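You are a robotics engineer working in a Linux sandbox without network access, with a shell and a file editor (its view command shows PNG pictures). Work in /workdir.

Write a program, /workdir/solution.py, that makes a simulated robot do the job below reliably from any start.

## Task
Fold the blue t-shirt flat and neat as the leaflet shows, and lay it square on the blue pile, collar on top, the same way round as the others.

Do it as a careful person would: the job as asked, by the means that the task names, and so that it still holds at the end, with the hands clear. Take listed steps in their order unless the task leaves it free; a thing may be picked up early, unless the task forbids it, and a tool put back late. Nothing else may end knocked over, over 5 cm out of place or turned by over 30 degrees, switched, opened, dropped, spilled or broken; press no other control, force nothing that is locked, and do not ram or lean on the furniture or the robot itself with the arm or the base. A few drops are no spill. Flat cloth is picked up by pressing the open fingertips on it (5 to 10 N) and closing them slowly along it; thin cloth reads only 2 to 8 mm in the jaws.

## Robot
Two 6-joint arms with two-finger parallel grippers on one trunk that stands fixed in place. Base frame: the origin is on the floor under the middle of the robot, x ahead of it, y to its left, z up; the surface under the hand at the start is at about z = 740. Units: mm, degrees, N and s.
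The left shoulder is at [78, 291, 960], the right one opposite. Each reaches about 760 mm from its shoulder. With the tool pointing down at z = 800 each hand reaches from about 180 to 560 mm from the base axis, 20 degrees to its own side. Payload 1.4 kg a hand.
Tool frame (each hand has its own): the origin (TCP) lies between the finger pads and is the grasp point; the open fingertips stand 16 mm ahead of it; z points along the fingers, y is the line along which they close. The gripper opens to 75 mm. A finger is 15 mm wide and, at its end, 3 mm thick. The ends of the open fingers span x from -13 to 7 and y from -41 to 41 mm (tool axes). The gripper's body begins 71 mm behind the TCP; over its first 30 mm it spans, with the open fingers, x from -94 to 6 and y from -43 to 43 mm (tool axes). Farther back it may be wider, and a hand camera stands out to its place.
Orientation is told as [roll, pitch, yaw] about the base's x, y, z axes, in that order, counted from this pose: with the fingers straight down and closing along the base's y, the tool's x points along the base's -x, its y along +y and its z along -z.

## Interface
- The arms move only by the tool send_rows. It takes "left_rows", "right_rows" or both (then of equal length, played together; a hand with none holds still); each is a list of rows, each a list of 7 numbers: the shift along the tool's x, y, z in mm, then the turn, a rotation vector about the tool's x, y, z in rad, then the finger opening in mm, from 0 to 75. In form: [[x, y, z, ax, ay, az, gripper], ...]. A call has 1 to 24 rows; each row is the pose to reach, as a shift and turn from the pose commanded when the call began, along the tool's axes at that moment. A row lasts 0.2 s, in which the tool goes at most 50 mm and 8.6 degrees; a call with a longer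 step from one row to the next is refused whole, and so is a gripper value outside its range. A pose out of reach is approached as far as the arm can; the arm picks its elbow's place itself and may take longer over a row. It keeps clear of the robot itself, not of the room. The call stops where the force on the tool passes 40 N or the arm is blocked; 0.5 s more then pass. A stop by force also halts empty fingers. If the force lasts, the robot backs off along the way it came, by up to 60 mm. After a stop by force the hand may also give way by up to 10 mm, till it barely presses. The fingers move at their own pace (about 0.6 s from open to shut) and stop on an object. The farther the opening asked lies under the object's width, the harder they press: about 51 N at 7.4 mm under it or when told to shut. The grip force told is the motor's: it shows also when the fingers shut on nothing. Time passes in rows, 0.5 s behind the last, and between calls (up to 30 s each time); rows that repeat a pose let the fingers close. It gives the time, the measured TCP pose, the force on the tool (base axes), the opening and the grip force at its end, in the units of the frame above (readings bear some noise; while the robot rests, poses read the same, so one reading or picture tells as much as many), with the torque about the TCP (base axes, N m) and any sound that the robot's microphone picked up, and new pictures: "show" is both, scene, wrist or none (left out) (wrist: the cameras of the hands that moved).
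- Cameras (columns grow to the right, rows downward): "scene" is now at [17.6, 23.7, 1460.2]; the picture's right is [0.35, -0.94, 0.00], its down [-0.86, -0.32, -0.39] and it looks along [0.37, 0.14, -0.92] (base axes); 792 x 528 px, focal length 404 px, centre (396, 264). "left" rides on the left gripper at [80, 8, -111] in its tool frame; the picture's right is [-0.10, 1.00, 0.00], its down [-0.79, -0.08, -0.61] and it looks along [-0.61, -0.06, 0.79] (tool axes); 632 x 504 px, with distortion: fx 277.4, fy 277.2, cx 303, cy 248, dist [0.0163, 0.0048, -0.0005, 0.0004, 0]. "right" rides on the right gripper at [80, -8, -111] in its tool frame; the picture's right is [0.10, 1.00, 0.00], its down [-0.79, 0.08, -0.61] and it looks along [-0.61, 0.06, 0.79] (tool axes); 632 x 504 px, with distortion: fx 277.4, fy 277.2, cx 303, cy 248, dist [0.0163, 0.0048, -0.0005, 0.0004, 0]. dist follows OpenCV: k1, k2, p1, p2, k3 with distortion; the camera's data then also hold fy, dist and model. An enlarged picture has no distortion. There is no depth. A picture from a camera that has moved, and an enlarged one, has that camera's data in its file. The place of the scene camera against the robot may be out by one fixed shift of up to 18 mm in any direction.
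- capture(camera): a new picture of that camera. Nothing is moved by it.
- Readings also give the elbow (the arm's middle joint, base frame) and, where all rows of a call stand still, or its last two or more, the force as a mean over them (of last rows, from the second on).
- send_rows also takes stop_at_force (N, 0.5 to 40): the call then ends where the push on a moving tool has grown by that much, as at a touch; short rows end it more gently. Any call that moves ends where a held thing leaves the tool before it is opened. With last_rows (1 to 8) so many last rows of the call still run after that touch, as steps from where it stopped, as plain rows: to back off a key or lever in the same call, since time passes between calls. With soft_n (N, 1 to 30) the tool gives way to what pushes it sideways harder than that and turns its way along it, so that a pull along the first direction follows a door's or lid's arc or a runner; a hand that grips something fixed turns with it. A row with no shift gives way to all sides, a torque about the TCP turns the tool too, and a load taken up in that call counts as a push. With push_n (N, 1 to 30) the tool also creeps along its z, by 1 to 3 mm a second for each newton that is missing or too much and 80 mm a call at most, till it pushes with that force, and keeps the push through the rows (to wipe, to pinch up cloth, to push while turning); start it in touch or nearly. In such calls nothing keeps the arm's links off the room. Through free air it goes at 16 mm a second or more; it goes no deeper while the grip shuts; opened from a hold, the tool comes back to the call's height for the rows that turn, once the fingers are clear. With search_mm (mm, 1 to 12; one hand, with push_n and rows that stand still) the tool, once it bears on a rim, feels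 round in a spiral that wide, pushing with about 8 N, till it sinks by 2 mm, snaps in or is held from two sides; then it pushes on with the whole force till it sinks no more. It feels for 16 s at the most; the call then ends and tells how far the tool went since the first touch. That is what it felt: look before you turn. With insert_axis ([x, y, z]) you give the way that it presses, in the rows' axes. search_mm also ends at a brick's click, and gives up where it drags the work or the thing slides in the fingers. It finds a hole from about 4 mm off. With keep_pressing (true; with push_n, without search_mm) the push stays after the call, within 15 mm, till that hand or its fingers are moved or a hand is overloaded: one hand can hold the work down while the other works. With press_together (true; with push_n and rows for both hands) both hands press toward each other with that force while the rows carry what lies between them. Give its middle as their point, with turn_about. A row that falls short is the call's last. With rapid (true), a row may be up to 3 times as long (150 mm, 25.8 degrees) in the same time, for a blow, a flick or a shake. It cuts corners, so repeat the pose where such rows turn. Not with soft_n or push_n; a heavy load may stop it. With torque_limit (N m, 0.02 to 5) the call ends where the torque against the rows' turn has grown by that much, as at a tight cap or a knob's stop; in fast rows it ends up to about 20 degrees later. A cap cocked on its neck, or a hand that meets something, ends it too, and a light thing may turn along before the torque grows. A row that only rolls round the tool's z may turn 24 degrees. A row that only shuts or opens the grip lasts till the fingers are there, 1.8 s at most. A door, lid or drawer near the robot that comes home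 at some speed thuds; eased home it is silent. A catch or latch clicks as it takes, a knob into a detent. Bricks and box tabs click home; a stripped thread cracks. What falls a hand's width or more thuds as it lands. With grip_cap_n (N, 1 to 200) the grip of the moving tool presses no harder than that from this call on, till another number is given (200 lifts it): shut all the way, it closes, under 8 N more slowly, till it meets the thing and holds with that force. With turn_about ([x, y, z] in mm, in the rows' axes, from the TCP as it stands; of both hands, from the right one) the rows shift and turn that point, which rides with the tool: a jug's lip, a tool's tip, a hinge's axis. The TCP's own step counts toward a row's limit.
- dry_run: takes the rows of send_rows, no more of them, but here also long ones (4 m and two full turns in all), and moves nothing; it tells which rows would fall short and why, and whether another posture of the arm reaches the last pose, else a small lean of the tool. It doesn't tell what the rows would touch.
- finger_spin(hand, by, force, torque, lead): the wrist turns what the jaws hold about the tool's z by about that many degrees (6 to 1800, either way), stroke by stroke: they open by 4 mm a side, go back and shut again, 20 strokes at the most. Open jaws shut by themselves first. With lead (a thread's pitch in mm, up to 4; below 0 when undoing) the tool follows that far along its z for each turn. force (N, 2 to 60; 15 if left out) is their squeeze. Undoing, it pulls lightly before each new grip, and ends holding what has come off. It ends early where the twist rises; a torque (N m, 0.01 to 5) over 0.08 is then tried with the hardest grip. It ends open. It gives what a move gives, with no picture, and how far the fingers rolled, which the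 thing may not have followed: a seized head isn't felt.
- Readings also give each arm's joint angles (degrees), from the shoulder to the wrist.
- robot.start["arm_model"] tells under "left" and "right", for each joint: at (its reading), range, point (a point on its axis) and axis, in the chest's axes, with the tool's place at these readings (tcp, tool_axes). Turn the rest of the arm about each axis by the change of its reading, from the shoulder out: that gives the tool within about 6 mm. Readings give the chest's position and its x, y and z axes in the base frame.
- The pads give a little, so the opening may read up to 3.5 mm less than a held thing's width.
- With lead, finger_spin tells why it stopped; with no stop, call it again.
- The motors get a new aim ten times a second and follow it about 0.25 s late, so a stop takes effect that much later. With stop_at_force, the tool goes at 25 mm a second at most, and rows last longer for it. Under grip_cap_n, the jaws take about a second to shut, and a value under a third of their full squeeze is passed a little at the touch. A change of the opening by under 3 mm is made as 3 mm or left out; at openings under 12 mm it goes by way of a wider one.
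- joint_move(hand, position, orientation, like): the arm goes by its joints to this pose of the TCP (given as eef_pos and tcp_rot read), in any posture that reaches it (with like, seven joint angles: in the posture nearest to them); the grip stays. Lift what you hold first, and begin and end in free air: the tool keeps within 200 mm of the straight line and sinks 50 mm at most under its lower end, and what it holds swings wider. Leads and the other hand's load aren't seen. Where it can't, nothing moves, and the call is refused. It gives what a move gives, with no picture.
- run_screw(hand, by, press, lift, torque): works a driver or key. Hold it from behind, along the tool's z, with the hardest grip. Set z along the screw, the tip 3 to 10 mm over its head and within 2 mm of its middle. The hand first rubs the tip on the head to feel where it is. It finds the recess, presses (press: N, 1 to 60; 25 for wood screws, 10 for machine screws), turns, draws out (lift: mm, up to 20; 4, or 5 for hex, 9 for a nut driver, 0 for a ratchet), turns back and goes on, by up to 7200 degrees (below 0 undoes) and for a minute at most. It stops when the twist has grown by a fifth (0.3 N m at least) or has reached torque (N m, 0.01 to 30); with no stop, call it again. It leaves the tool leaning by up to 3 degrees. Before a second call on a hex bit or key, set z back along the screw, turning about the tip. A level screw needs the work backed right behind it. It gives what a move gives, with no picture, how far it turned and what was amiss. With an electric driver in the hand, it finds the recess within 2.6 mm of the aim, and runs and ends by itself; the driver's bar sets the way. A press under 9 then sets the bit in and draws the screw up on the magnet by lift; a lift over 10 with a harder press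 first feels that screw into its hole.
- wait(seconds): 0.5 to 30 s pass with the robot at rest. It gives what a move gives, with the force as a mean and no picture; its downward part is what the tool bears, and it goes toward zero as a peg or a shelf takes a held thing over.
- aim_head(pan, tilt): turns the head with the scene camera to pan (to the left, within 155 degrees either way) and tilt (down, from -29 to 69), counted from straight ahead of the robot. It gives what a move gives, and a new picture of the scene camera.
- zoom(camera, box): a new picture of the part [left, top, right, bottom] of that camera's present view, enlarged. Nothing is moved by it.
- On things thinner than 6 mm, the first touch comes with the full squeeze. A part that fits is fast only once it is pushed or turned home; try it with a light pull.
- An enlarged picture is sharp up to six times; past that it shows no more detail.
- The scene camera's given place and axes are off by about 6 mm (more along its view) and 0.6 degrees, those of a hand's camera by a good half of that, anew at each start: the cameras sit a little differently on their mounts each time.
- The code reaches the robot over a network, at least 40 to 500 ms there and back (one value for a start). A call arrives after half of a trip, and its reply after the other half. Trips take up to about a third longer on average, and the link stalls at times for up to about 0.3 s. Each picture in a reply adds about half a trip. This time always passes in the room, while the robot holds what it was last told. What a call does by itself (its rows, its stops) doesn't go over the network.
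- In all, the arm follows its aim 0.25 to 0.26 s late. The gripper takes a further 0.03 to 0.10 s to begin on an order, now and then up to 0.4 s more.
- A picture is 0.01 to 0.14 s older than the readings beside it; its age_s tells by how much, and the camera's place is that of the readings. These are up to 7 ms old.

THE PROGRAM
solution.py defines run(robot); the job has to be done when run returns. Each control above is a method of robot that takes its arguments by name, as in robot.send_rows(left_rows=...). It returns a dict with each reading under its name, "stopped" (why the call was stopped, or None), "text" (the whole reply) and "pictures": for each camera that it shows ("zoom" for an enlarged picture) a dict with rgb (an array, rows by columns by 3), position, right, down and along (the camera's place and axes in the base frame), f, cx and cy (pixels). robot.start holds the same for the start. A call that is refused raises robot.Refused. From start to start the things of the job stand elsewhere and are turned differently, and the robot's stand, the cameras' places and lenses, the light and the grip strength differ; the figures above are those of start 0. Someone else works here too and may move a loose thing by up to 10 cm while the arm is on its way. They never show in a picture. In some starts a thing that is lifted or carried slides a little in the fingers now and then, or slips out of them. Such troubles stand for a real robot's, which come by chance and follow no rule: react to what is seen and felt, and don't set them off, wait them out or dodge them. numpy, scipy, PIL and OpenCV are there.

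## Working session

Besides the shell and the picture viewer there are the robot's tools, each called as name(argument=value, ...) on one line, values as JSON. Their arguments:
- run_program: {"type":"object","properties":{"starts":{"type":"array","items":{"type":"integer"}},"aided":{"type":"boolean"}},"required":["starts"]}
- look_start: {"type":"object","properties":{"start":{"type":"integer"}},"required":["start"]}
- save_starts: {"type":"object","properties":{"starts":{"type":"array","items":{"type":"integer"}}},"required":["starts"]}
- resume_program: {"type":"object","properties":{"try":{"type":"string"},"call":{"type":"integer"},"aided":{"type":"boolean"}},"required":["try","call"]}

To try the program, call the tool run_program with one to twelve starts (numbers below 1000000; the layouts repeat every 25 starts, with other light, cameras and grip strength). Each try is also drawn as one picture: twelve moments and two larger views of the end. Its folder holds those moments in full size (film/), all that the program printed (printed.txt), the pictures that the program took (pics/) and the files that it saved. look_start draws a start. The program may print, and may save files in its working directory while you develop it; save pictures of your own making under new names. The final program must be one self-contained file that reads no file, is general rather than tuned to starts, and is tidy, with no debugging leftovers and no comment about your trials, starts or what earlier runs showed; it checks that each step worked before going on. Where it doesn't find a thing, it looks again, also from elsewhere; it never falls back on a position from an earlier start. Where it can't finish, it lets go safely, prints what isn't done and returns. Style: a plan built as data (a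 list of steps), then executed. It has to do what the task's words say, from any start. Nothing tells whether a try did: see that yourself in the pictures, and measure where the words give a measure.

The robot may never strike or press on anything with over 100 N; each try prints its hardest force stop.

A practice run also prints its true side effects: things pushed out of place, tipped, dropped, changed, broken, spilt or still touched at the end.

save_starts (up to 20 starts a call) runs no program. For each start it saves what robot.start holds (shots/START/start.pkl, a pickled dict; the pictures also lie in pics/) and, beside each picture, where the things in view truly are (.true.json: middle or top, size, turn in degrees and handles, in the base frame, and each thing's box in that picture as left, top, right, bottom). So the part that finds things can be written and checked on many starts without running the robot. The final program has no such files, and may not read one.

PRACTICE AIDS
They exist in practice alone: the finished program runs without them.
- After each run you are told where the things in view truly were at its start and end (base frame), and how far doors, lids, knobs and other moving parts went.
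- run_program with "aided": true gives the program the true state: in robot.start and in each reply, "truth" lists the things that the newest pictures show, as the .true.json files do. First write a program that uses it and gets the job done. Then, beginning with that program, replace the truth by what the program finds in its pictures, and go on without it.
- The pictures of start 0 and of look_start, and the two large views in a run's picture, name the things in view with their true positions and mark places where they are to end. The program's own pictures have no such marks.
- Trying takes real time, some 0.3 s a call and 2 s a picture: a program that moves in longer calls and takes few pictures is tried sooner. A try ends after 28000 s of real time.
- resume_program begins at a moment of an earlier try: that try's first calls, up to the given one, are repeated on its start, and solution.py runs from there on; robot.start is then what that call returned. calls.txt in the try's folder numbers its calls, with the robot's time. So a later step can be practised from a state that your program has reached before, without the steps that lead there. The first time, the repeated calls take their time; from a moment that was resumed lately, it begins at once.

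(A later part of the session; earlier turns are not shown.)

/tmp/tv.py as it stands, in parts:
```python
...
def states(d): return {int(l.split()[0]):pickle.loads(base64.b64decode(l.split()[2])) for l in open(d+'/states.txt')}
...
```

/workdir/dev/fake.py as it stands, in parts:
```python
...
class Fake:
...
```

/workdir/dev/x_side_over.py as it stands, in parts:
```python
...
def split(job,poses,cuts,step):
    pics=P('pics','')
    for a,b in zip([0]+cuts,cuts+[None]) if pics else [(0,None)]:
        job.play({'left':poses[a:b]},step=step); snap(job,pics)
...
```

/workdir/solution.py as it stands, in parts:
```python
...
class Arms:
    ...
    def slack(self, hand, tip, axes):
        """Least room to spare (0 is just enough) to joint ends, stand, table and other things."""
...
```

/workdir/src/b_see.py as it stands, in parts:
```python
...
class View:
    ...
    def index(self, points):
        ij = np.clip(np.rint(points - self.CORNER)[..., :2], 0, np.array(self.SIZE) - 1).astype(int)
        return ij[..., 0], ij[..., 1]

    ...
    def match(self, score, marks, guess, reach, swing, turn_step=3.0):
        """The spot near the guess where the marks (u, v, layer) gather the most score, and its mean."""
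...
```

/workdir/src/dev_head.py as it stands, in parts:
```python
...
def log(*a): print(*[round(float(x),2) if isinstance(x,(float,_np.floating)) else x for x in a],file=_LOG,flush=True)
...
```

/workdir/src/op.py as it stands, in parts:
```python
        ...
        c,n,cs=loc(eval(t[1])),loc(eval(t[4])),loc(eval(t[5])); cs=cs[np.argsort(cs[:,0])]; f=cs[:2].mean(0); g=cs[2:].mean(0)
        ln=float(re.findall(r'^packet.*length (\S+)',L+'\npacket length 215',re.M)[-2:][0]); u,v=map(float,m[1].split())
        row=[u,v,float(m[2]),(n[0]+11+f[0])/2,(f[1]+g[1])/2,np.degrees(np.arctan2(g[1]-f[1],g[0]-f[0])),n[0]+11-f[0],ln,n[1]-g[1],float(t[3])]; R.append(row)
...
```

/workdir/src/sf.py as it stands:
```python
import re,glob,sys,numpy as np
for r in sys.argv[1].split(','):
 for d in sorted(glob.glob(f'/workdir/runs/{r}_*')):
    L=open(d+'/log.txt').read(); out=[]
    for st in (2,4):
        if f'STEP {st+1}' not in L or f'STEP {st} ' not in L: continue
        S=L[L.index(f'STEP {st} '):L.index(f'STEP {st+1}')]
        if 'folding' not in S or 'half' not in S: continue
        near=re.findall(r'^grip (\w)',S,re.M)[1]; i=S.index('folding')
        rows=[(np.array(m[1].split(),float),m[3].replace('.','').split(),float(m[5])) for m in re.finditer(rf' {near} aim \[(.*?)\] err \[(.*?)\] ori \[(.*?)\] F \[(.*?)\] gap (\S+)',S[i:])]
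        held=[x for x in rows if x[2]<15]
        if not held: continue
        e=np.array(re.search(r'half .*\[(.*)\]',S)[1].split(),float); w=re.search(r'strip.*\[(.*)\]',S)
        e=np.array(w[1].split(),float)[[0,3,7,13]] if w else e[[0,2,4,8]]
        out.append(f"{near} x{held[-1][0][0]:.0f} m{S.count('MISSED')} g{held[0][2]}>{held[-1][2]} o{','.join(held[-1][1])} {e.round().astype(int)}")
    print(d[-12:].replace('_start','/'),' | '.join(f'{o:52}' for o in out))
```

```bash
cd /workdir/src; sed -n '/STEP 9/,/STEP 10/p' ../runs/058_start254/log.txt | grep -v "^course" | sed 's/own .* top/top/' | cut -c1-200; for d in ../runs/058_*; do echo $d $(grep -cE "MISSED" $d/log.txt) $(grep -E "^STEP|RETRY|AGAIN|LOST|MISSED|^>" $d/log.txt | awk '/^STEP/{s=$2;next}{printf "%s:%s ", s, substr($0,1,22)}'); done
```

```text
STEP 9 turn the packet over onto the pile call 116 t 205.7
abreast [20. 30.] 30 room 4
  t=212.3 l aim [452.  -70.8 770.4] err [0. 0. 0.] ori [-98.  22.  -6.] F [-12.2, 9.3, -0.5] gap 74.9
  t=212.3 r aim [ 409.2 -174.8  830. ] err [-1.1 -3.   0.3] ori [75. 29.  9.] F [-1.0, 0.1, -0.5] gap 75.0
> stopped in row 22 (left hand): the force on the tool passed its limit at 40 N (the readings are from after the stop); the commanded pose is now the measured one
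  t=213.5 l aim [452.  -70.8 800.4] err [ 2.9 -0.5  6.4] ori [-99.  36.  -2.] F [2.9, -2.1, 0.3] gap 75.0
  t=213.5 r aim [ 409.2 -174.8  860. ] err [-1.5 -4.  -0.5] ori [75. 29.  9.] F [-0.5, 0.6, 0.1] gap 75.0
  t=214.9 l aim [430.  -56.4 829.9] err [ 26.  -21.5  11.6] ori [-100.   24.   -1.] F [-2.6, 2.1, -0.7] gap 75.0
  t=214.9 r aim [ 409.2 -174.8  830. ] err [-0.5 -3.8  2.1] ori [75. 30.  9.] F [-0.6, 0.2, -0.8] gap 75.0
  t=216.0 l aim [430.  -56.4 829.9] err [ 26.2 -20.7  -6.7] ori [-100.   24.   -1.] F [-1.1, 0.2, -2.0] gap 75.0
  t=217.1 l aim [430.3 -56.7 803.6] err [-18.6  17.8  -5.8] ori [-96.  17. -12.] F [2.8, -1.8, -0.5] gap 75.0
  t=217.1 r aim [ 409.2 -174.8  804.7] err [ 0.5 -4.4  2.5] ori [75. 29.  9.] F [0.0, 0.1, 0.7] gap 75.0
sighted left [-6.  9.  0.] 0.75 h 3
sighted right [10.  2.  0.] 0.62 h 3
  t=218.9 l aim [424.3 -47.7 761.4] err [-27.6  23.5   4.4] ori [-95.  16. -14.] F [0.1, -0.2, 0.3] gap 44.0
  t=218.9 r aim [ 419.2 -172.8  762.5] err [-0.5 -4.2  3. ] ori [75. 30.  9.] F [-0.4, -1.3, 0.8] gap 44.0
  t=219.8 l aim [424.3 -47.7 758.1] err [-30.1  25.7   3. ] ori [-95.  15. -15.] F [0.3, -0.8, 0.4] gap 44.0
  t=219.8 r aim [ 419.2 -172.8  760. ] err [-0.8 -3.4  3. ] ori [75. 30.  9.] F [0.7, -0.2, 0.1] gap 44.0
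  t=220.7 l aim [424.3 -47.7 754.7] err [-30.7  26.1   2.6] ori [-95.  15. -15.] F [1.1, -1.1, -0.1] gap 44.0
  t=220.7 r aim [ 419.2 -172.8  757.4] err [-0.8 -3.3  1.7] ori [75. 30.  9.] F [0.0, 0.0, 0.0] gap 44.0
  t=221.6 l aim [424.3 -47.7 751.4] err [-30.4  25.5   3.6] ori [-95.  16. -14.] F [1.5, -1.4, 0.2] gap 44.0
  t=221.6 r aim [ 419.2 -172.8  754.9] err [-0.9 -3.5  2.2] ori [75. 30.  9.] F [0.2, -0.7, 0.6] gap 44.0
  t=222.4 l aim [424.3 -47.7 748. ] err [-31.3  26.6   3.7] ori [-95.  15. -15.] F [-0.9, 0.3, -0.1] gap 44.0
  t=222.4 r aim [ 419.2 -172.8  752.4] err [-0.9 -3.4  2.4] ori [75. 30.  9.] F [0.1, -0.3, 0.2] gap 44.0
  t=223.3 l aim [424.3 -47.7 744.6] err [-30.6  26.3   4.2] ori [-95.  16. -14.] F [-0.4, -0.2, 0.0] gap 44.0
  t=223.3 r aim [ 419.2 -172.8  749.8] err [-0.4 -3.3  1.5] ori [75. 29.  9.] F [-0.8, 0.0, 0.6] gap 44.0
  t=224.2 l aim [424.3 -47.7 741.3] err [-30.5  26.3   6.8] ori [-95.  16. -14.] F [1.7, -1.1, 6.8] gap 43.8
  t=224.2 r aim [ 419.2 -172.8  747.3] err [-0.3 -3.1  1.6] ori [75. 30.  9.] F [-0.7, 0.5, 0.2] gap 44.0
  t=225.1 r aim [ 419.2 -172.8  744.7] err [-0.2 -3.2  2. ] ori [75. 29.  9.] F [-0.2, -0.4, 1.3] gap 44.0
  t=226.0 r aim [ 419.2 -172.8  742.2] err [-0.3 -3.1  3.4] ori [75. 30.  9.] F [-0.2, -0.7, 5.6] gap 43.9
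sighted left [-6.  9.  0.] 0.75 h 3.73
sighted right [11.  5.  0.] 0.62 h 0.04
  t=228.6 l aim [402.7 -43.8 738.2] err [-30.9  27.4   4.9] ori [-95.  15. -15.] F [1.1, -0.5, 0.0] gap 0.0
  t=228.6 r aim [ 397.5 -169.   739.1] err [8.2 1.2 6.7] ori [76. 31.  8.] F [2.4, -2.4, 9.5] gap 7.0
MISSED ['left']
  t=230.1 l aim [402.7 -43.8 800.2] err [-25.1  22.6   4.4] ori [-96.  16. -14.] F [1.6, -1.4, -0.7] gap 24.6
  t=231.3 l aim [430.3 -56.7 803.6] err [-24.6  21.9   2.8] ori [-96.  16. -12.] F [-1.1, 2.2, -0.5] gap 74.6
sighted left [ 10. -12.   0.] 0.6 h 3
  t=233.2 l aim [440.3 -68.7 760.5] err [-29.   26.4   0.6] ori [-96.  16. -12.] F [2.4, -2.9, -0.2] gap 43.6
  t=234.1 l aim [440.3 -68.7 757. ] err [-29.6  26.6   0.1] ori [-96.  16. -12.] F [1.0, -1.6, 1.8] gap 43.6
  t=235.0 l aim [440.3 -68.7 753.5] err [-29.4  27.4   0.3] ori [-96.  16. -12.] F [-1.5, 1.6, 2.0] gap 43.6
  t=235.9 l aim [440.3 -68.7 750. ] err [-29.7  26.8   2.6] ori [-96.  16. -12.] F [2.3, -1.2, 4.3] gap 43.4
  t=236.7 l aim [440.3 -68.7 748.2] err [-29.8  26.8   3.8] ori [-96.  16. -12.] F [2.9, -2.4, 6.5] gap 43.4
sighted left [ 8. -7.  0.] 0.61 h 8.56
  t=237.7 l aim [440.3 -68.7 770.2] err [-28.3  25.6   0.2] ori [-96.  16. -12.] F [-2.5, 3.0, 0.6] gap 43.6
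  t=239.2 l aim [438.3 -63.7 760.5] err [-27.4  25.5   0.7] ori [-96.  16. -12.] F [1.3, -0.7, 0.8] gap 43.6
  t=240.0 l aim [438.3 -63.7 757. ] err [-29.1  26.6  -0.7] ori [-96.  16. -12.] F [2.1, -1.7, 0.6] gap 43.6
  t=240.9 l aim [438.3 -63.7 753.5] err [-29.4  26.3   0.4] ori [-96.  16. -12.] F [2.2, -1.8, 1.8] gap 43.6
  t=241.9 l aim [438.3 -63.7 750. ] err [-29.7  26.4   2.2] ori [-96.  16. -12.] F [1.7, 0.0, 3.1] gap 43.6
  t=242.8 l aim [438.3 -63.7 746.5] err [-29.6  25.9   4.1] ori [-96.  16. -12.] F [1.6, -1.0, 8.3] gap 43.4
  t=245.3 l aim [416.7 -59.8 744.4] err [-29.7  26.6   3. ] ori [-96.  16. -12.] F [1.8, -0.9, 1.2] gap 2.6
  t=251.0 l aim [538.2 203.8 980. ] err [-10.6   9.2  11.6] ori [-104.   14.   24.] F [-1.3, 0.3, -0.5] gap 2.4
  t=251.0 r aim [526.1  78.6 980. ] err [ 0.9 -3.8 -1.5] ori [ 99.  26. -32.] F [-2.3, -2.8, -1.8] gap 6.5
  t=252.1 l aim [551.9 222.7 980. ] err [-10.2   9.   12.2] ori [-103.   14.   25.] F [0.3, 0.1, 0.0] gap 2.4
  t=252.1 r aim [540.6  97.3 980. ] err [ 1.3 -3.5 -0.3] ori [100.  26. -33.] F [-1.4, -0.6, -1.0] gap 6.5
zoom call 148 turn the packet over onto the pile
  TRUTH c [535.0, 152.0, 884.0] top 1000.0 neck [567.0, 96.0, 759.0] corners [[523.0, 272.0, 854.0], [524.0, 35.0, 792.0], [561.0, 58.0, 779.0], [532.0, 268.0, 849.0]]
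  TRUTH pile [423.0, 180.0, 771.0] -6.0 0
pile Spot((417.8,171.6),-5.1) 0.86
  t=256.3 l aim [347.7 241.1 804. ] err [-21.5  17.2  35. ] ori [-97.  16.   5.] F [1.0, -0.8, 0.5] gap 2.5
  t=256.3 r aim [336.4 115.6 804. ] err [ 2.2 -0.1  4.1] ori [ 90.  30. -12.] F [0.0, 0.2, 1.3] gap 6.5
  t=257.5 l aim [347.7 241.1 772. ] err [-24.7  21.6  34.8] ori [-97.  16.   5.] F [-0.4, 0.8, 1.8] gap 2.5
zoom call 151 turn the packet over onto the pile
  TRUTH c [414.0, 177.0, 794.0] top 832.0 neck [540.0, 124.0, 770.0] corners [[335.0, 94.0, 811.0], [521.0, 59.0, 765.0], [559.0, 190.0, 797.0], [322.0, 278.0, 790.0]]
  TRUTH pile [423.0, 180.0, 771.0] -6.0 0
  t=260.0 l aim [305.4 244.9 790.6] err [-26.5  22.   38.4] ori [-97.  16.   5.] F [0.1, -0.4, -0.9] gap 30.5
  t=260.0 r aim [294.1 119.4 822.6] err [ 2.3 -1.8  0.2] ori [ 90.  30. -11.] F [1.1, 0.5, -0.6] gap 30.5
  t=261.5 l aim [305.4 244.9 835.6] err [-23.7  18.8  36.2] ori [-97.  16.   4.] F [1.0, 0.1, -0.8] gap 30.5
  t=261.5 r aim [294.1 119.4 867.6] err [ 3.7 -1.8 -1.9] ori [ 90.  30. -11.] F [-0.4, -0.3, 0.0] gap 30.5
  t=266.7 l aim [ 138.   530.9 1029.8] err [0. 0. 0.] ori [53.  4.  6.] F [-0.1, 0.0, -0.3] gap 30.5
  t=266.7 r aim [ 130. -520.  965.] err [-0.1 -2.1  0. ] ori [-60.  -0.  -0.] F [-1.2, 0.7, -0.5] gap 30.5
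> left hand out of reach, approached as far as the arm can: row 22 (row 22: joint 4 at its end (1 is at the shoulder); short by 17.0 mm and 7.0 degrees)
  t=267.9 l aim [ 138.   530.9 1059.8] err [-3.4 -6.9 -1.3] ori [51. 13. 15.] F [0.1, 0.4, -0.2] gap 30.5
  t=267.9 r aim [ 130. -520.  995.] err [ 0.1 -1.2  0.6] ori [-60.  -0.  -0.] F [-0.3, 0.4, 0.1] gap 30.5
  t=269.5 l aim [130. 520. 965.] err [ -7.1 -10.5   0.1] ori [60. -2.  0.] F [1.0, 0.3, 1.2] gap 30.5
  t=269.5 r aim [ 130. -520.  965.] err [-3.  -0.2  1.7] ori [-60.  -0.  -0.] F [1.1, -0.8, 0.8] gap 30.5
  t=270.5 l aim [130. 520. 965.] err [-0.2 -0.6 -0.1] ori [60. -0. -0.] F [0.0, -0.4, -0.5] gap 30.5
zoom call 158 turn the packet over onto the pile
  TRUTH c [412.0, 176.0, 793.0] top 824.0 neck [539.0, 124.0, 770.0] corners [[313.0, 99.0, 802.0], [522.0, 59.0, 765.0], [558.0, 188.0, 798.0], [319.0, 278.0, 787.0]]
zoom call 159 turn the packet over onto the pile
  TRUTH c [412.0, 176.0, 793.0] top 824.0 neck [539.0, 124.0, 770.0] corners [[313.0, 99.0, 802.0], [522.0, 59.0, 765.0], [558.0, 188.0, 798.0], [319.0, 278.0, 787.0]]
on pile [-19.  -25.2] -7.91 0.87 jut 0
STEP 10 set it square on the pile call 159 t 270.5
../runs/058_start250 0 6:> left hand out of rea
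../runs/058_start251 0 2:> stopped in row 7 (le 2:> right hand out of re 2:> right hand out of re 2:> right hand out of re
../runs/058_start252 0 8:AGAIN slide the pile w 9:> stopped in row 7 (ri
../runs/058_start253 3 2:MISSED ['right'] 2:MISSED ['right'] 2:MISSED ['left'] 7:AGAIN turn the packet 8:AGAIN slide the pile w 11:AGAIN slide the pile b
../runs/058_start254 1 9:> stopped in row 22 (l 9:MISSED ['left'] 9:> left hand out of rea 10:AGAIN set it square on 10:AGAIN set it square on 10:AGAIN set it square on
../runs/058_start255 0
../runs/058_start256 0
../runs/058_start257 0 2:> left hand out of rea 7:AGAIN turn the packet
../runs/058_start258 2 4:MISSED ['right'] 4:MISSED ['right'] 8:AGAIN slide the pile w 11:AGAIN slide the pile b
../runs/058_start259 0 8:AGAIN slide the pile w 11:AGAIN slide the pile b
../runs/058_start261 0 2:> the left forearm lea
../runs/058_start262 0 8:AGAIN slide the pile w 11:AGAIN slide the pile b
```

```bash
cd /workdir/runs/058_start254; ls . film; sed -n '115,124p' calls.txt | cut -c1-400; sed -n '/STEP 8/,/STEP 9/p' log.txt | grep -v TRUTH | tail -12 | cut -c1-200; sed -n '/STEP 9/,/STEP 10/p' ../058_start252/log.txt | grep -B4 -A8 "stopped" | cut -c1-220; grep -B3 -A3 "forearm" ../058_start261/log.txt | cut -c1-250; cd ..; grep -l "force on the tool passed" 04*/log.txt 05*/log.txt
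```

```text
.:
calls.txt
film
film.png
log.txt
pics
printed.txt
sights.pkl
solution.py
states.txt

film:
00_0s.png
01_22s.png
02_42s.png
03_64s.png
04_80s.png
05_112s.png
06_135s.png
07_172s.png
08_206s.png
09_256s.png
10_303s.png
11_373s.png
115 205.7 s send_rows
116 205.9 s zoom
117 212.3 s send_rows
118 213.5 s send_rows
119 214.9 s send_rows
120 216.0 s send_rows
121 217.1 s send_rows
122 218.9 s send_rows
123 219.8 s send_rows
124 220.7 s send_rows
  t=195.2 l aim [483.  421.6 748. ] err [ 0.5 -0.7 -0.5] ori [64. -0. -0.] F [-1.5, -0.5, -0.5] gap 75.0
  t=196.0 l aim [483.  421.6 745.1] err [-0.6 -1.5  0.3] ori [64. -0.  0.] F [1.2, 0.8, -0.4] gap 75.0
  t=196.9 l aim [483.  421.6 742.1] err [-0.2 -1.3  0.9] ori [64. -0.  0.] F [-1.3, -0.9, -0.8] gap 75.0
  t=197.9 l aim [483.  421.6 739.2] err [-0.3 -1.2  2.4] ori [64. -0.  0.] F [-2.1, -0.8, 4.3] gap 74.9
  t=200.9 l aim [401.3 280.  747.1] err [ 1.9  1.5 -0.3] ori [82.  1.  0.] F [1.6, 1.0, 0.0] gap 75.0
  t=201.7 l aim [404.7 303.7 747.1] err [ 2.1 -1.2  0. ] ori [82.  0. -0.] F [-1.3, -0.4, 0.2] gap 75.0
course left [0. 0. 0.] room 67
  t=203.2 l aim [404.7 303.7 827. ] err [ 0.6  0.6 -3.8] ori [82.  0.  0.] F [0.3, -0.4, -0.7] gap 75.0
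  t=205.7 l aim [130. 520. 965.] err [ 1.3 -0.2  1.6] ori [60.  0.  0.] F [0.2, 2.0, 0.0] gap 75.0
zoom call 116 slide the pile within reach of both hands
pile Spot((417.8,171.6),-5.1) 0.85
STEP 9 turn the packet over onto the pile call 116 t 205.7
  TRUTH c [305.0, 181.0, 798.0] own [[388.0, 212.0, 793.0], [399.0, 137.0, 794.0], [341.0, 236.0, 796.0], [323.0, 118.0, 803.0]] top 831.0 neck [414.0, 177.0, 783.0] corners [[240.0, 271.0, 817.0], [237.0, 96.0, 801.0], 
  TRUTH pile [316.0, 175.0, 771.0] -3.0 0
  t=249.7 l aim [204.3 245.7 810. ] err [0. 0. 0.] ori [-91.  15.  -6.] F [-0.3, -0.3, 0.1] gap 30.1
  t=249.7 r aim [199.7 119.4 808. ] err [0. 0. 0.] ori [83. 34.  7.] F [-0.8, -1.0, 0.9] gap 29.7
> stopped in row 7 (right hand): the arm was blocked (arm near the robot's body); the commanded pose is now the measured one
course left [0. 0. 0.] room 28
course right [0. 0. 0.] room 8
course left [0. 0. 0.] room 8
  t=251.2 l aim [204.3 245.7 855. ] err [ 0.5  0.3 -0. ] ori [-91.  15.  -7.] F [-0.6, -0.1, 0.6] gap 30.1
  t=251.2 r aim [199.7 119.4 853. ] err [-0.7  0.9 -0.3] ori [83. 35.  7.] F [0.8, 0.2, -0.8] gap 29.7
  t=256.2 l aim [130. 520. 965.] err [ 0.9 -0.1  0.2] ori [60. -0.  0.] F [0.0, -0.5, -1.5] gap 30.1
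  t=256.2 r aim [ 130. -520.  965.] err [ 1.2  0.2 -2.5] ori [-60.  -0.   0.] F [-0.7, 0.5, -0.6] gap 29.7
zoom call 151 turn the packet over onto the pile
grip right [ 523.4 -225.5  740. ] off 0.0 yaw 0.0 tilt 30.0 lean 3 gap 60 room 6
  t=14.0 l aim [ 243.4 -149.5  794. ] err [ 0.1 -0.3  0.1] ori [ -0. -10.  -0.] F [-0.8, 2.8, -0.2] gap 74.9
  t=14.0 r aim [ 523.4 -240.5  794. ] err [-1.2 -2.   1.3] ori [-1. 30.  3.] F [0.1, 1.2, 0.1] gap 74.6
> the left forearm leant on something, up to 4 N
  t=15.2 l aim [ 243.4 -149.5  762.3] err [0.3 0.  1.6] ori [ -0. -10.  -0.] F [0.0, 0.1, -0.4] gap 74.9
sighted left [6. 6. 0.] 0.93 h 3
  t=16.6 l aim [ 219.4 -143.5  751.1] err [0.4 0.8 2.1] ori [ -0. -10.  -0.] F [-0.2, 2.6, 1.2] gap 33.6
040_start102/log.txt
040_start104/log.txt
041_start142/log.txt
043_start150/log.txt
046_start178/log.txt
051_start228/log.txt
058_start254/log.txt
```

```bash
cd /workdir/src; cat ../dev/fake.py | head -60; cat > tr.py <<'EOF'
import sys,os,pickle,base64,numpy as np,importlib.util
sp=importlib.util.spec_from_file_location('f0','/workdir/dev/fake.py'); f0=importlib.util.module_from_spec(sp); sp.loader.exec_module(f0)
os.makedirs('/tmp/fk',exist_ok=True); os.chdir('/tmp/fk')
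def load(run,step):
    G={}; exec(compile(open('/workdir/solution.py').read(),'solution.py','exec'),G)
    f=f0.Fake(0,G); job=G['Job'](f)
    blob=[l.split() for l in open(f'/workdir/runs/{run}/states.txt') if l.split()[0]==str(step)][0][2]; st=pickle.loads(base64.b64decode(blob))
    for k,v in st['job'].items(): setattr(job,k,G['Spot'](*v[1:]) if isinstance(v,tuple) and v[0]=='S' else v)
    job.arms.obstacles=st['obstacles']; job.arms.gap=st['gap']; job.arms.aim=st['aim']; G['log']=print
    def move(paths,**k):
        B={}
        for h,p in paths.items():
            B[h]=[]
            for tip,ax,_ in p:
                q,m,b=G['posture'](h,tip,ax); B[h].append(b); print(h[0],tip,q.round(),'margin',round(float(m)),'slack',round(float(job.arms.slack(h,tip,ax)[0])))
        if len(B)==2:
            for a,b in zip(B['left'],B['right']):
                g=np.linalg.norm(a[:,None]-b,axis=-1)-G['RADII'][:,None]-G['RADII']; print('gap',g.min().round(),np.unravel_index(g.argmin(),g.shape),end='; ')
        raise SystemExit
    job.arms.move=move
    return job,G
if __name__=='__main__':
    job,G=load(sys.argv[1],int(sys.argv[2])); s=G['PLAN'][int(sys.argv[2])]; s.act(job,*s.arguments)
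EOF
python3 tr.py 058_start254 9; echo; python3 tr.py 058_start251 2
```

```text
import pickle,json,numpy as np,sys
from scipy.spatial.transform import Rotation as Ro
D=np.diag([-1.,1,-1])
class Fake:
    class Refused(Exception): pass
    def __init__(s,k,G):
        s.G=G; s.start=pickle.load(open(f'/workdir/shots/{k}/start.pkl','rb'))
        s.T=[t for c in['scene','left','right'] for t in json.load(open(f'/workdir/shots/{k}/pics/000_{c}.true.json'))['things']]
        s.start['truth']=s.T; s.t=0; s.gap={h:75 for h in('left','right')}; s.bad={}
        s.c={h:(np.array(s.start[h+'_eef_pos']),Ro.from_euler('xyz',s.start[h+'_tcp_rot'],degrees=True).as_matrix()@D) for h in('left','right')}
    def rep(s):
        r=dict(s.start); r['text']=''; r['clock']=round(s.t,1)
        for h,(p,R) in s.c.items():
            pen=max(0,(800 if s.G['_D'].get('name','').startswith('square') else 742)-(p+16*R[:,2])[2]); r[h+'_eef_pos']=list(p+[0,0,pen*.8]); r[h+'_tcp_rot']=list(Ro.from_matrix(R@D).as_euler('xyz',degrees=True))
            r[h+'_force']=[0,0,round(pen*1.3,1)]; r[h+'_finger_gap']=max(3,s.gap[h]); r[h+'_mean force']=r[h+'_force']
        return r
    def send_rows(s,left_rows=None,right_rows=None,**k):
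        c0=dict(s.c); rows={h:r for h,r in(('left',left_rows),('right',right_rows)) if r}; n=len(list(rows.values())[0]); assert n<=24
        for i in range(n):
            for h,r in rows.items():
                p0,R0=c0[h]; p=p0+R0@r[i][:3]; R=R0@Ro.from_rotvec(r[i][3:6]).as_matrix()
                assert np.linalg.norm(p-s.c[h][0])<=50 and s.G['angle_between'](R,s.c[h][1])<=8.6,(np.linalg.norm(p-s.c[h][0]),s.G['angle_between'](R,s.c[h][1]))
                s.c[h]=(p,R); s.gap[h]=r[i][6]
            P={h:s.G['posture'](h,p+16*R[:,2],R) for h,(p,R) in s.c.items()}; rad=s.G['RADII']
            chk={'arms':s.G['arm_gap'](P['left'][2],P['right'][2])-5}
            for h in P:
                chk[h+' joint']=P[h][1]; chk[h+' plate']=(s.G['box_gap'](P[h][2][8:],*s.G['PLATE'])-rad[8:]).min()-5; chk[h+' table']=(P[h][2][8:-1,2]-rad[8:-1]).min()-740
            for t in s.T:
                if 'shirt' in t['name'] or 'size' not in t or 'centre' not in t or t['name'] in('table','leaflet'): continue
                hs=np.array(t['size'])/2; Rz=s.G['turn'](s.G['UP'],t.get('yaw',0))
                for h in P:
                    p,R=s.c[h]; tips=np.array([p+R@[0,g*s.gap[h]/2,10] for g in(-1,1)])
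                    chk[t['name']+h]=min((s.G['box_gap']((P[h][2][8:]-t['centre'])@Rz,-hs,hs)-rad[8:]).min(),s.G['box_gap']((tips-t['centre'])@Rz,-hs,hs).min()-6)-15
            for a,v in chk.items():
                if v<0: k=(a,int(s.t//10)*10); s.bad[k]=min(s.bad.get(k,0),round(float(v),1))
            s.t+=.2
        s.t+=.9; return s.rep()
    def __getattr__(s,n): return lambda *a,**k: s.rep()
if __name__=='__main__':
    G={}; exec(compile(open('/workdir/solution.py').read(),'solution.py','exec'),G)
    for k in sys.argv[1:]:
        f=Fake(k,G); import time; t=time.time()
        try: G['run'](f)
        except G['Failed'] as e: print('Failed',e)
        print('start',k,'sim t',round(f.t),'cpu',round(time.time()-t,1),f.bad)
abreast [20. 30.] 30 room 4
l [181.6 531.6 968.2] [61.  7. 96. 77. -2. 14.] margin 11 slack 25
l [238.2 531.4 968.3] [52. 13. 89. 78. -4. 18.] margin 10 slack 22
l [296.9 518.  965.4] [43. 19. 81. 78. -5. 22.] margin 10 slack 20
l [354.6 490.7 959.5] [33. 26. 74. 79. -7. 26.] margin 9 slack 17
l [407.8 449.6 950.8] [24. 32. 66. 80. -9. 30.] margin 8 slack 14
l [453.3 395.5 939.5] [ 15.  38.  59.  81. -11.  34.] margin 7 slack 11
l [487.9 330.3 925.7] [  6.  44.  51.  82. -12.  38.] margin 6 slack 8
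l [509.  256.5 909.8] [ -4.  51.  44.  83. -14.  42.] margin 5 slack 5
l [514.5 177.2 891.9] [-13.  57.  36.  84. -16.  46.] margin 4 slack 3
l [503.3  96.  872.4] [-22.  63.  29.  85. -18.  50.] margin 3 slack 0
l [474.9  16.9 851.7] [-31.  69.  21.  86. -19.  54.] margin 1 slack -7
l [430.  -56.4 829.9] [-40.  76.  14.  87. -21.  58.] margin 0 slack -9
r [ 165.  -519.2  954.6] [-64.   3. 104.  73.   3. -15.] margin 15 slack 36
r [ 200.8 -513.   943.9] [-57.   5. 104.  71.   5. -20.] margin 17 slack 43
r [ 236.3 -501.1  932.9] [-50.   7. 104.  68.   8. -24.] margin 20 slack 51
r [ 270.9 -483.5  921.7] [-43.   9. 104.  66.  10. -29.] margin 22 slack 58
r [ 303.6 -460.3  910.3] [-37.  12. 104.  63.  13. -33.] margin 25 slack 66
r [ 333.5 -431.7  898.8] [-30.  14. 104.  60.  15. -38.] margin 28 slack 74
r [ 359.7 -398.   887.3] [-23.  16. 104.  58.  18. -43.] margin 30 slack 81
r [ 381.4 -359.6  875.7] [-16.  18. 104.  55.  20. -47.] margin 33 slack 89
r [ 397.8 -317.3  864.1] [-10.  20. 104.  53.  23. -52.] margin 35 slack 96
r [ 408.3 -271.8  852.6] [ -3.  23. 103.  50.  26. -57.] margin 38 slack 104
r [ 412.2 -224.   841.2] [  4.  25. 103.  48.  28. -61.] margin 40 slack 112
r [ 409.2 -174.8  830. ] [ 11.  27. 103.  45.  31. -66.] margin 43 slack 116
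gap 500.0 (0, 0); gap 500.0 (0, 0); gap 500.0 (0, 0); gap 500.0 (0, 0); gap 500.0 (0, 0); gap 500.0 (0, 0); gap 500.0 (0, 0); gap 497.0 (6, 6); gap 399.0 (19, 20); gap 271.0 (19, 20); gap 146.0 (19, 20); gap 28.0 (20, 19); 
grip left [524.3 226.5 740. ] off 0.0 yaw 0.19199999999999307 tilt 20.0 lean 3 gap None room 22
grip right [214.6 132.5 740. ] off 0.0 yaw 0.19199999999999307 tilt -10.0 lean 0 gap 50 room 1
grip left [524.3 226.5 740. ] off 0.0 yaw 0.19199999999999307 tilt 30.0 lean 3 gap 60 room 5
l [415.1  79.9 830.9] [-23.  32.  95.  41. -30.  54.] margin 47 slack 89
l [441.9  97.8 848.9] [-22.  30.  94.  41. -24.  48.] margin 47 slack 108
l [467.2 117.2 869.9] [-20.  28.  92.  40. -19.  43.] margin 48 slack 129
l [490.4 138.1 893.7] [-19.  26.  90.  39. -13.  37.] margin 49 slack 139
l [511.1 160.4 920.2] [-17.  24.  88.  38.  -7.  32.] margin 50 slack 142
l [528.7 183.8 949. ] [-16.  22.  87.  37.  -1.  27.] margin 51 slack 144
l [533.6 194.5 927.7] [-14.  24.  89.  33.   0.  21.] margin 55 slack 156
l [535.3 203.6 899.8] [-13.  26.  92.  29.   0.  15.] margin 59 slack 141
l [535.2 213.  872.3] [-11.  28.  95.  25.   0.   9.] margin 60 slack 115
l [533.2 222.5 845.4] [-10.  30.  98.  21.   1.   4.] margin 58 slack 91
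l [529.6 232.  819.3] [ -8.  32. 101.  16.   1.  -2.] margin 56 slack 69
l [524.2 241.5 794. ] [ -7.  34. 104.  12.   1.  -8.] margin 54 slack 48
r [382.7 -45.  815.5] [ 28.  38.  91.  46.  34. -49.] margin 42 slack 98
r [376.1 -27.5 815.4] [ 31.  41.  85.  49.  32. -39.] margin 39 slack 106
r [368.2  -9.3 815.4] [ 34.  44.  80.  53.  29. -29.] margin 35 slack 97
r [358.8   9.4 815.4] [ 37.  48.  74.  56.  27. -20.] margin 32 slack 87
r [348.1  28.5 815.1] [ 40.  51.  68.  59.  25. -10.] margin 29 slack 77
r [336.2  47.7 814.3] [43. 54. 62. 63. 22.  0.] margin 25 slack 67
r [323.   66.7 812.9] [45. 58. 57. 66. 20. 10.] margin 22 slack 57
r [308.9  85.2 810.7] [48. 61. 51. 69. 18. 20.] margin 18 slack 45
r [293.8 103.1 807.8] [51. 64. 45. 73. 16. 30.] margin 13 slack 30
r [277.9 119.9 804. ] [54. 67. 40. 76. 13. 40.] margin 9 slack 17
r [261.4 135.5 799.4] [57. 71. 34. 79. 11. 50.] margin 5 slack 7
r [244.6 149.5 794. ] [60. 74. 28. 83.  9. 59.] margin 3 slack -1
gap 61.0 (19, 20); gap 54.0 (19, 20); gap 51.0 (19, 14); gap 34.0 (19, 14); gap 33.0 (19, 14); gap 40.0 (21, 14); gap 24.0 (21, 14); gap 19.0 (17, 14); gap 22.0 (17, 14); gap 34.0 (24, 14); gap 38.0 (24, 14); gap 40.0 (15, 20); 
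```

```bash
cd /workdir/src; cat > /tmp/d.py <<'EOF'
import re,glob,numpy as np
for d in sorted(glob.glob('/workdir/runs/04[3-9]*')+glob.glob('/workdir/runs/05[018]*')):
    run={'l':0,'r':0}; step=0; out=[]; ev=[]
    for l in open(d+'/log.txt'):
        if l.startswith('STEP'): step=l.split()[1]
        if l.startswith('> stopped') : ev.append(step+':'+l[l.index(':')+2:][:42].replace('the arm was blocked','blk').replace('the force on the tool passed its limit at','F'))
        m=re.match(r'  t=(\S+) (\w) aim \[(.*?)\] err \[(.*?)\]',l)
        if m:
            e=np.array(m[4].split(),float); n=np.hypot(*e[:2]); run[m[2]]=run[m[2]]+1 if n>9 else 0
            if run[m[2]]==4: out.append((step,m[2],m[1],round(n)))
    if out or ev: print(d[-12:],out,ev[:4])
EOF
python3 /tmp/d.py; grep -h "abreast" ../runs/05[18]*/log.txt | sort | uniq -c; grep -h "^packet" ../runs/058_start254/log.txt | cut -c1-60; for d in ../runs/05[18]_*; do sed -n '/STEP 7/,/STEP 8/p' $d/log.txt | grep ^packet | tail -1 | cut -c8-40; done | tr '\n' ' '
```

```text
043_start150 [] ['6:F ']
046_start178 [] ['6:F ', '6:F ', '8:F ']
046_start182 [] ['4:the held thing left the tool; the commande']
046_start189 [] ['2:the held thing left the tool; the commande']
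047_start178 [('5', 'r', '147.8', 14)] []
047_start217 [('9', 'l', '190.3', 11)] []
051_start227 [] ["9:blk (arm near the robot's "]
051_start228 [('6', 'l', '348.9', 13)] ['6:F ', '6:F ', '6:F ', '6:F ']
058_start251 [] ['2:blk (arm near the other ar']
058_start252 [] ["9:blk (arm near the robot's "]
058_start254 [('9', 'l', '218.9', 36)] ['9:F ']
      2 abreast [15. 35.] 10 room 13
      1 abreast [15. 35.] 30 room 12
      7 abreast [15. 35.] 30 room 13
      3 abreast [15. 35.] 40 room 13
      1 abreast [15. 35.] 50 room 12
      2 abreast [15. 35.] 50 room 13
      1 abreast [20. 30.] 30 room 4
      1 abreast [20. 35.] 10 room 12
      1 abreast [20. 35.] 20 room 10
      1 abreast [20. 35.] 30 room 10
      1 abreast [20. 35.] 50 room 10
      1 abreast [25. 40.] 40 room -2
packet Spot((441.2,-19.4),-2.0) length 206.0 [175. 174. 174.
packet Spot((327.2,-99.2),169.9) length 216.0 [166. 168. 168
Spot((348.1,-73.9),196.4) length  Spot((348.9,-90.5),188.2) length  Spot((347.1,-91.1),182.7) length  Spot((375.5,-58.5),180.4) length  Spot((336.7,-77.3),184.6) length  Spot((338.0,-86.9),177.3) length  Spot((348.7,-57.0),171.2) length  Spot((364.8,-96.1),199.8) length  Spot((348.3,-77.5),184.5) length  Spot((334.1,-83.1),174.9) length  Spot((334.6,-43.8),180.0) length  Spot((342.3,-60.2),186.6) length  Spot((343.5,-97.4),187.0) length  Spot((352.8,-73.6),198.9) length  Spot((327.2,-99.2),169.9) length  Spot((340.0,-86.9),180.7) length  Spot((334.3,-70.2),170.8) length  Spot((344.6,-63.4),187.0) length  Spot((376.9,-54.6),191.8) length  Spot((341.4,-89.4),181.7) length  Spot((333.1,-60.8),169.7) length  Spot((372.3,-74.8),173.3) length  
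```

```bash
cd /workdir/src; for d in ../runs/058_* ../runs/051_*; do echo ${d: -3} $(sed -n '/STEP 7/,/STEP 8/p' $d/log.txt | grep ^packet | tail -1 | sed 's/.*length//') "|" $(grep ^creases $d/log.txt | tr -d "{}':a-z" | cut -c1-40 | awk '{printf "%.0f %.0f",$1,$2}'); done; python3 sf.py 058; python3 ms.py 058 | tail -15
```

```text
250 226.0 [179. 181. 182. 184. 184. 184. 182. 181. 181. 181. 179.] | 97 9097 90
251 |
252 217.0 [174. 171. 171. 175. 173. 173. 174. 174. 171. 171. 172.] | 92 8494 88
253 209.0 [165. 163. 165. 165. 167. 169. 168. 168. 169. 170. 169.] | 95 8695 86
254 216.0 [166. 168. 168. 171. 171. 172. 173. 173. 173. 173. 173.] | 93 9093 90
255 217.0 [167. 173. 172. 174. 174. 175. 177. 177. 177. 177. 176.] | 96 9296 92
256 226.0 [169. 168. 167. 169. 172. 172. 171. 170. 171. 171. 170.] | 92 8695 88
257 226.0 [177. 175. 175. 176. 176. 177. 179. 176. 178. 177. 178.] | 95 9496 98
258 228.0 [173. 172. 172. 174. 177. 180. 183. 186. 186. 186. 186.] | 92 8292 82
259 218.0 [177. 174. 176. 178. 177. 179. 180. 179. 178. 179. 177.] | 89 10090 97
261 222.0 [169. 171. 171. 169. 171. 170. 171. 171. 170. 169. 168.] | 100 93100 93
262 214.0 [160. 160. 164. 165. 164. 166. 167. 167. 167. 168. 168.] | 101 95101 95
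226 237.0 [176. 176. 178. 179. 178. 178. 177. 177. 176. 151. 142.] | 98 9899 98
227 205.0 [182. 179. 180. 181. 181. 182. 182. 181. 180. 180. 181.] | 97 9697 95
228 | 93 9893 98
230 207.0 [168. 167. 167. 168. 169. 169. 171. 172. 174. 175. 175.] | 98 9098 90
233 216.0 [177. 177. 180. 180. 182. 183. 183. 183. 183. 181. 180.] | 88 8288 82
234 217.0 [173. 173. 174. 174. 175. 174. 175. 174. 173. 173. 170.] | 97 8498 85
235 216.0 [175. 172. 173. 173. 174. 174. 173. 173. 172. 172. 170.] | 99 9199 90
238 217.0 [176. 177. 177. 178. 178. 177. 176. 173. 171. 171. 169.] | 99 92100 94
240 218.0 [173. 175. 174. 174. 175. 177. 177. 177. 178. 177. 178.] | 100 88100 88
242 212.0 [175. 173. 175. 177. 176. 180. 180. 181. 181. 183. 183.] | 95 9296 92
244 215.0 [174. 174. 171. 173. 172. 170. 170. 168. 167. 166. 167.] | 102 87102 88
249 207.0 [161. 159. 160. 161. 162. 168. 172. 176. 180. 184. 188.] | 92 9092 90
058/250 l x279 m0 g4.5>4.5 o5,-6,-15 [88 88 88 86]           | r x270 m0 g2.0>2.0 o-3,4,15 [180 178 180 180]       
058/251 
058/252 l x186 m0 g2.4>2.4 o18,-6,-5 [ 94 100  96  94]       | r x193 m0 g1.8>1.8 o-7,-11,33 [175 180 179 174]     
058/253 r x207 m3 g2.2>2.2 o-1,5,-2 [96 96 90 92]            | l x204 m0 g3.2>3.2 o22,-16,-35 [168 170 170 164]    
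058/254 r x234 m0 g3.2>3.2 o2,5,15 [86 90 92 94]             | l x205 m0 g3.1>3.1 o-5,-9,-15 [175 175 176 172]     
058/255 r x230 m0 g4.7>4.3 o-12,4,16 [82 86 86 88]           | l x219 m0 g3.1>3.1 o1,5,-0 [165 169 175 177]        
058/256 r x199 m0 g1.9>1.9 o-4,9,6 [96 96 96 98]             | l x198 m0 g4.9>4.9 o-4,1,-14 [171 170 166 168]      
058/257 l x175 m0 g2.4>2.2 o-3,0,-33 [72 86 90 90]           | r x201 m0 g3.0>3.0 o-1,-1,15 [161 175 181 177]      
058/258 l x310 m0 g2.4>2.4 o-0,0,-15 [100 100  96  96]       | r x324 m2 g2.4>2.4 o-0,6,27 [183 175 174 178]       
058/259 r x194 m0 g2.9>2.7 o-5,9,6 [ 72  80  92 102]         | l x196 m0 g2.2>2.2 o0,7,-19 [166 171 180 183]       
058/261 l x217 m0 g3.2>3.2 o-0,5,-15 [82 82 82 80]           | r x209 m0 g4.4>4.4 o2,0,15 [166 169 169 166]        
058/262 l x314 m0 g3.4>3.0 o0,0,-45 [80 80 80 78]            | r x310 m0 g4.6>4.6 o-1,5,30 [167 169 171 170]       
058/253 2 r s10,-16 L1 F10 g0.0 | s9,-13 L3 F14 g0.0 | s-7,-28 L-2 F15 g2.2
058/253 2 l s-9,23 L-3 F9 g1.5 | s-8,28 L-1 F9 g2.0
058/254 9 l s-6,9 L-14 F7 g0.0 | s10,-12 L-12 F8 g2.6
058/258 4 r s12,-3 L0 F11 g0.0 | s9,0 L2 F14 g0.0 | s13,5 L-3 F13 g2.4
```

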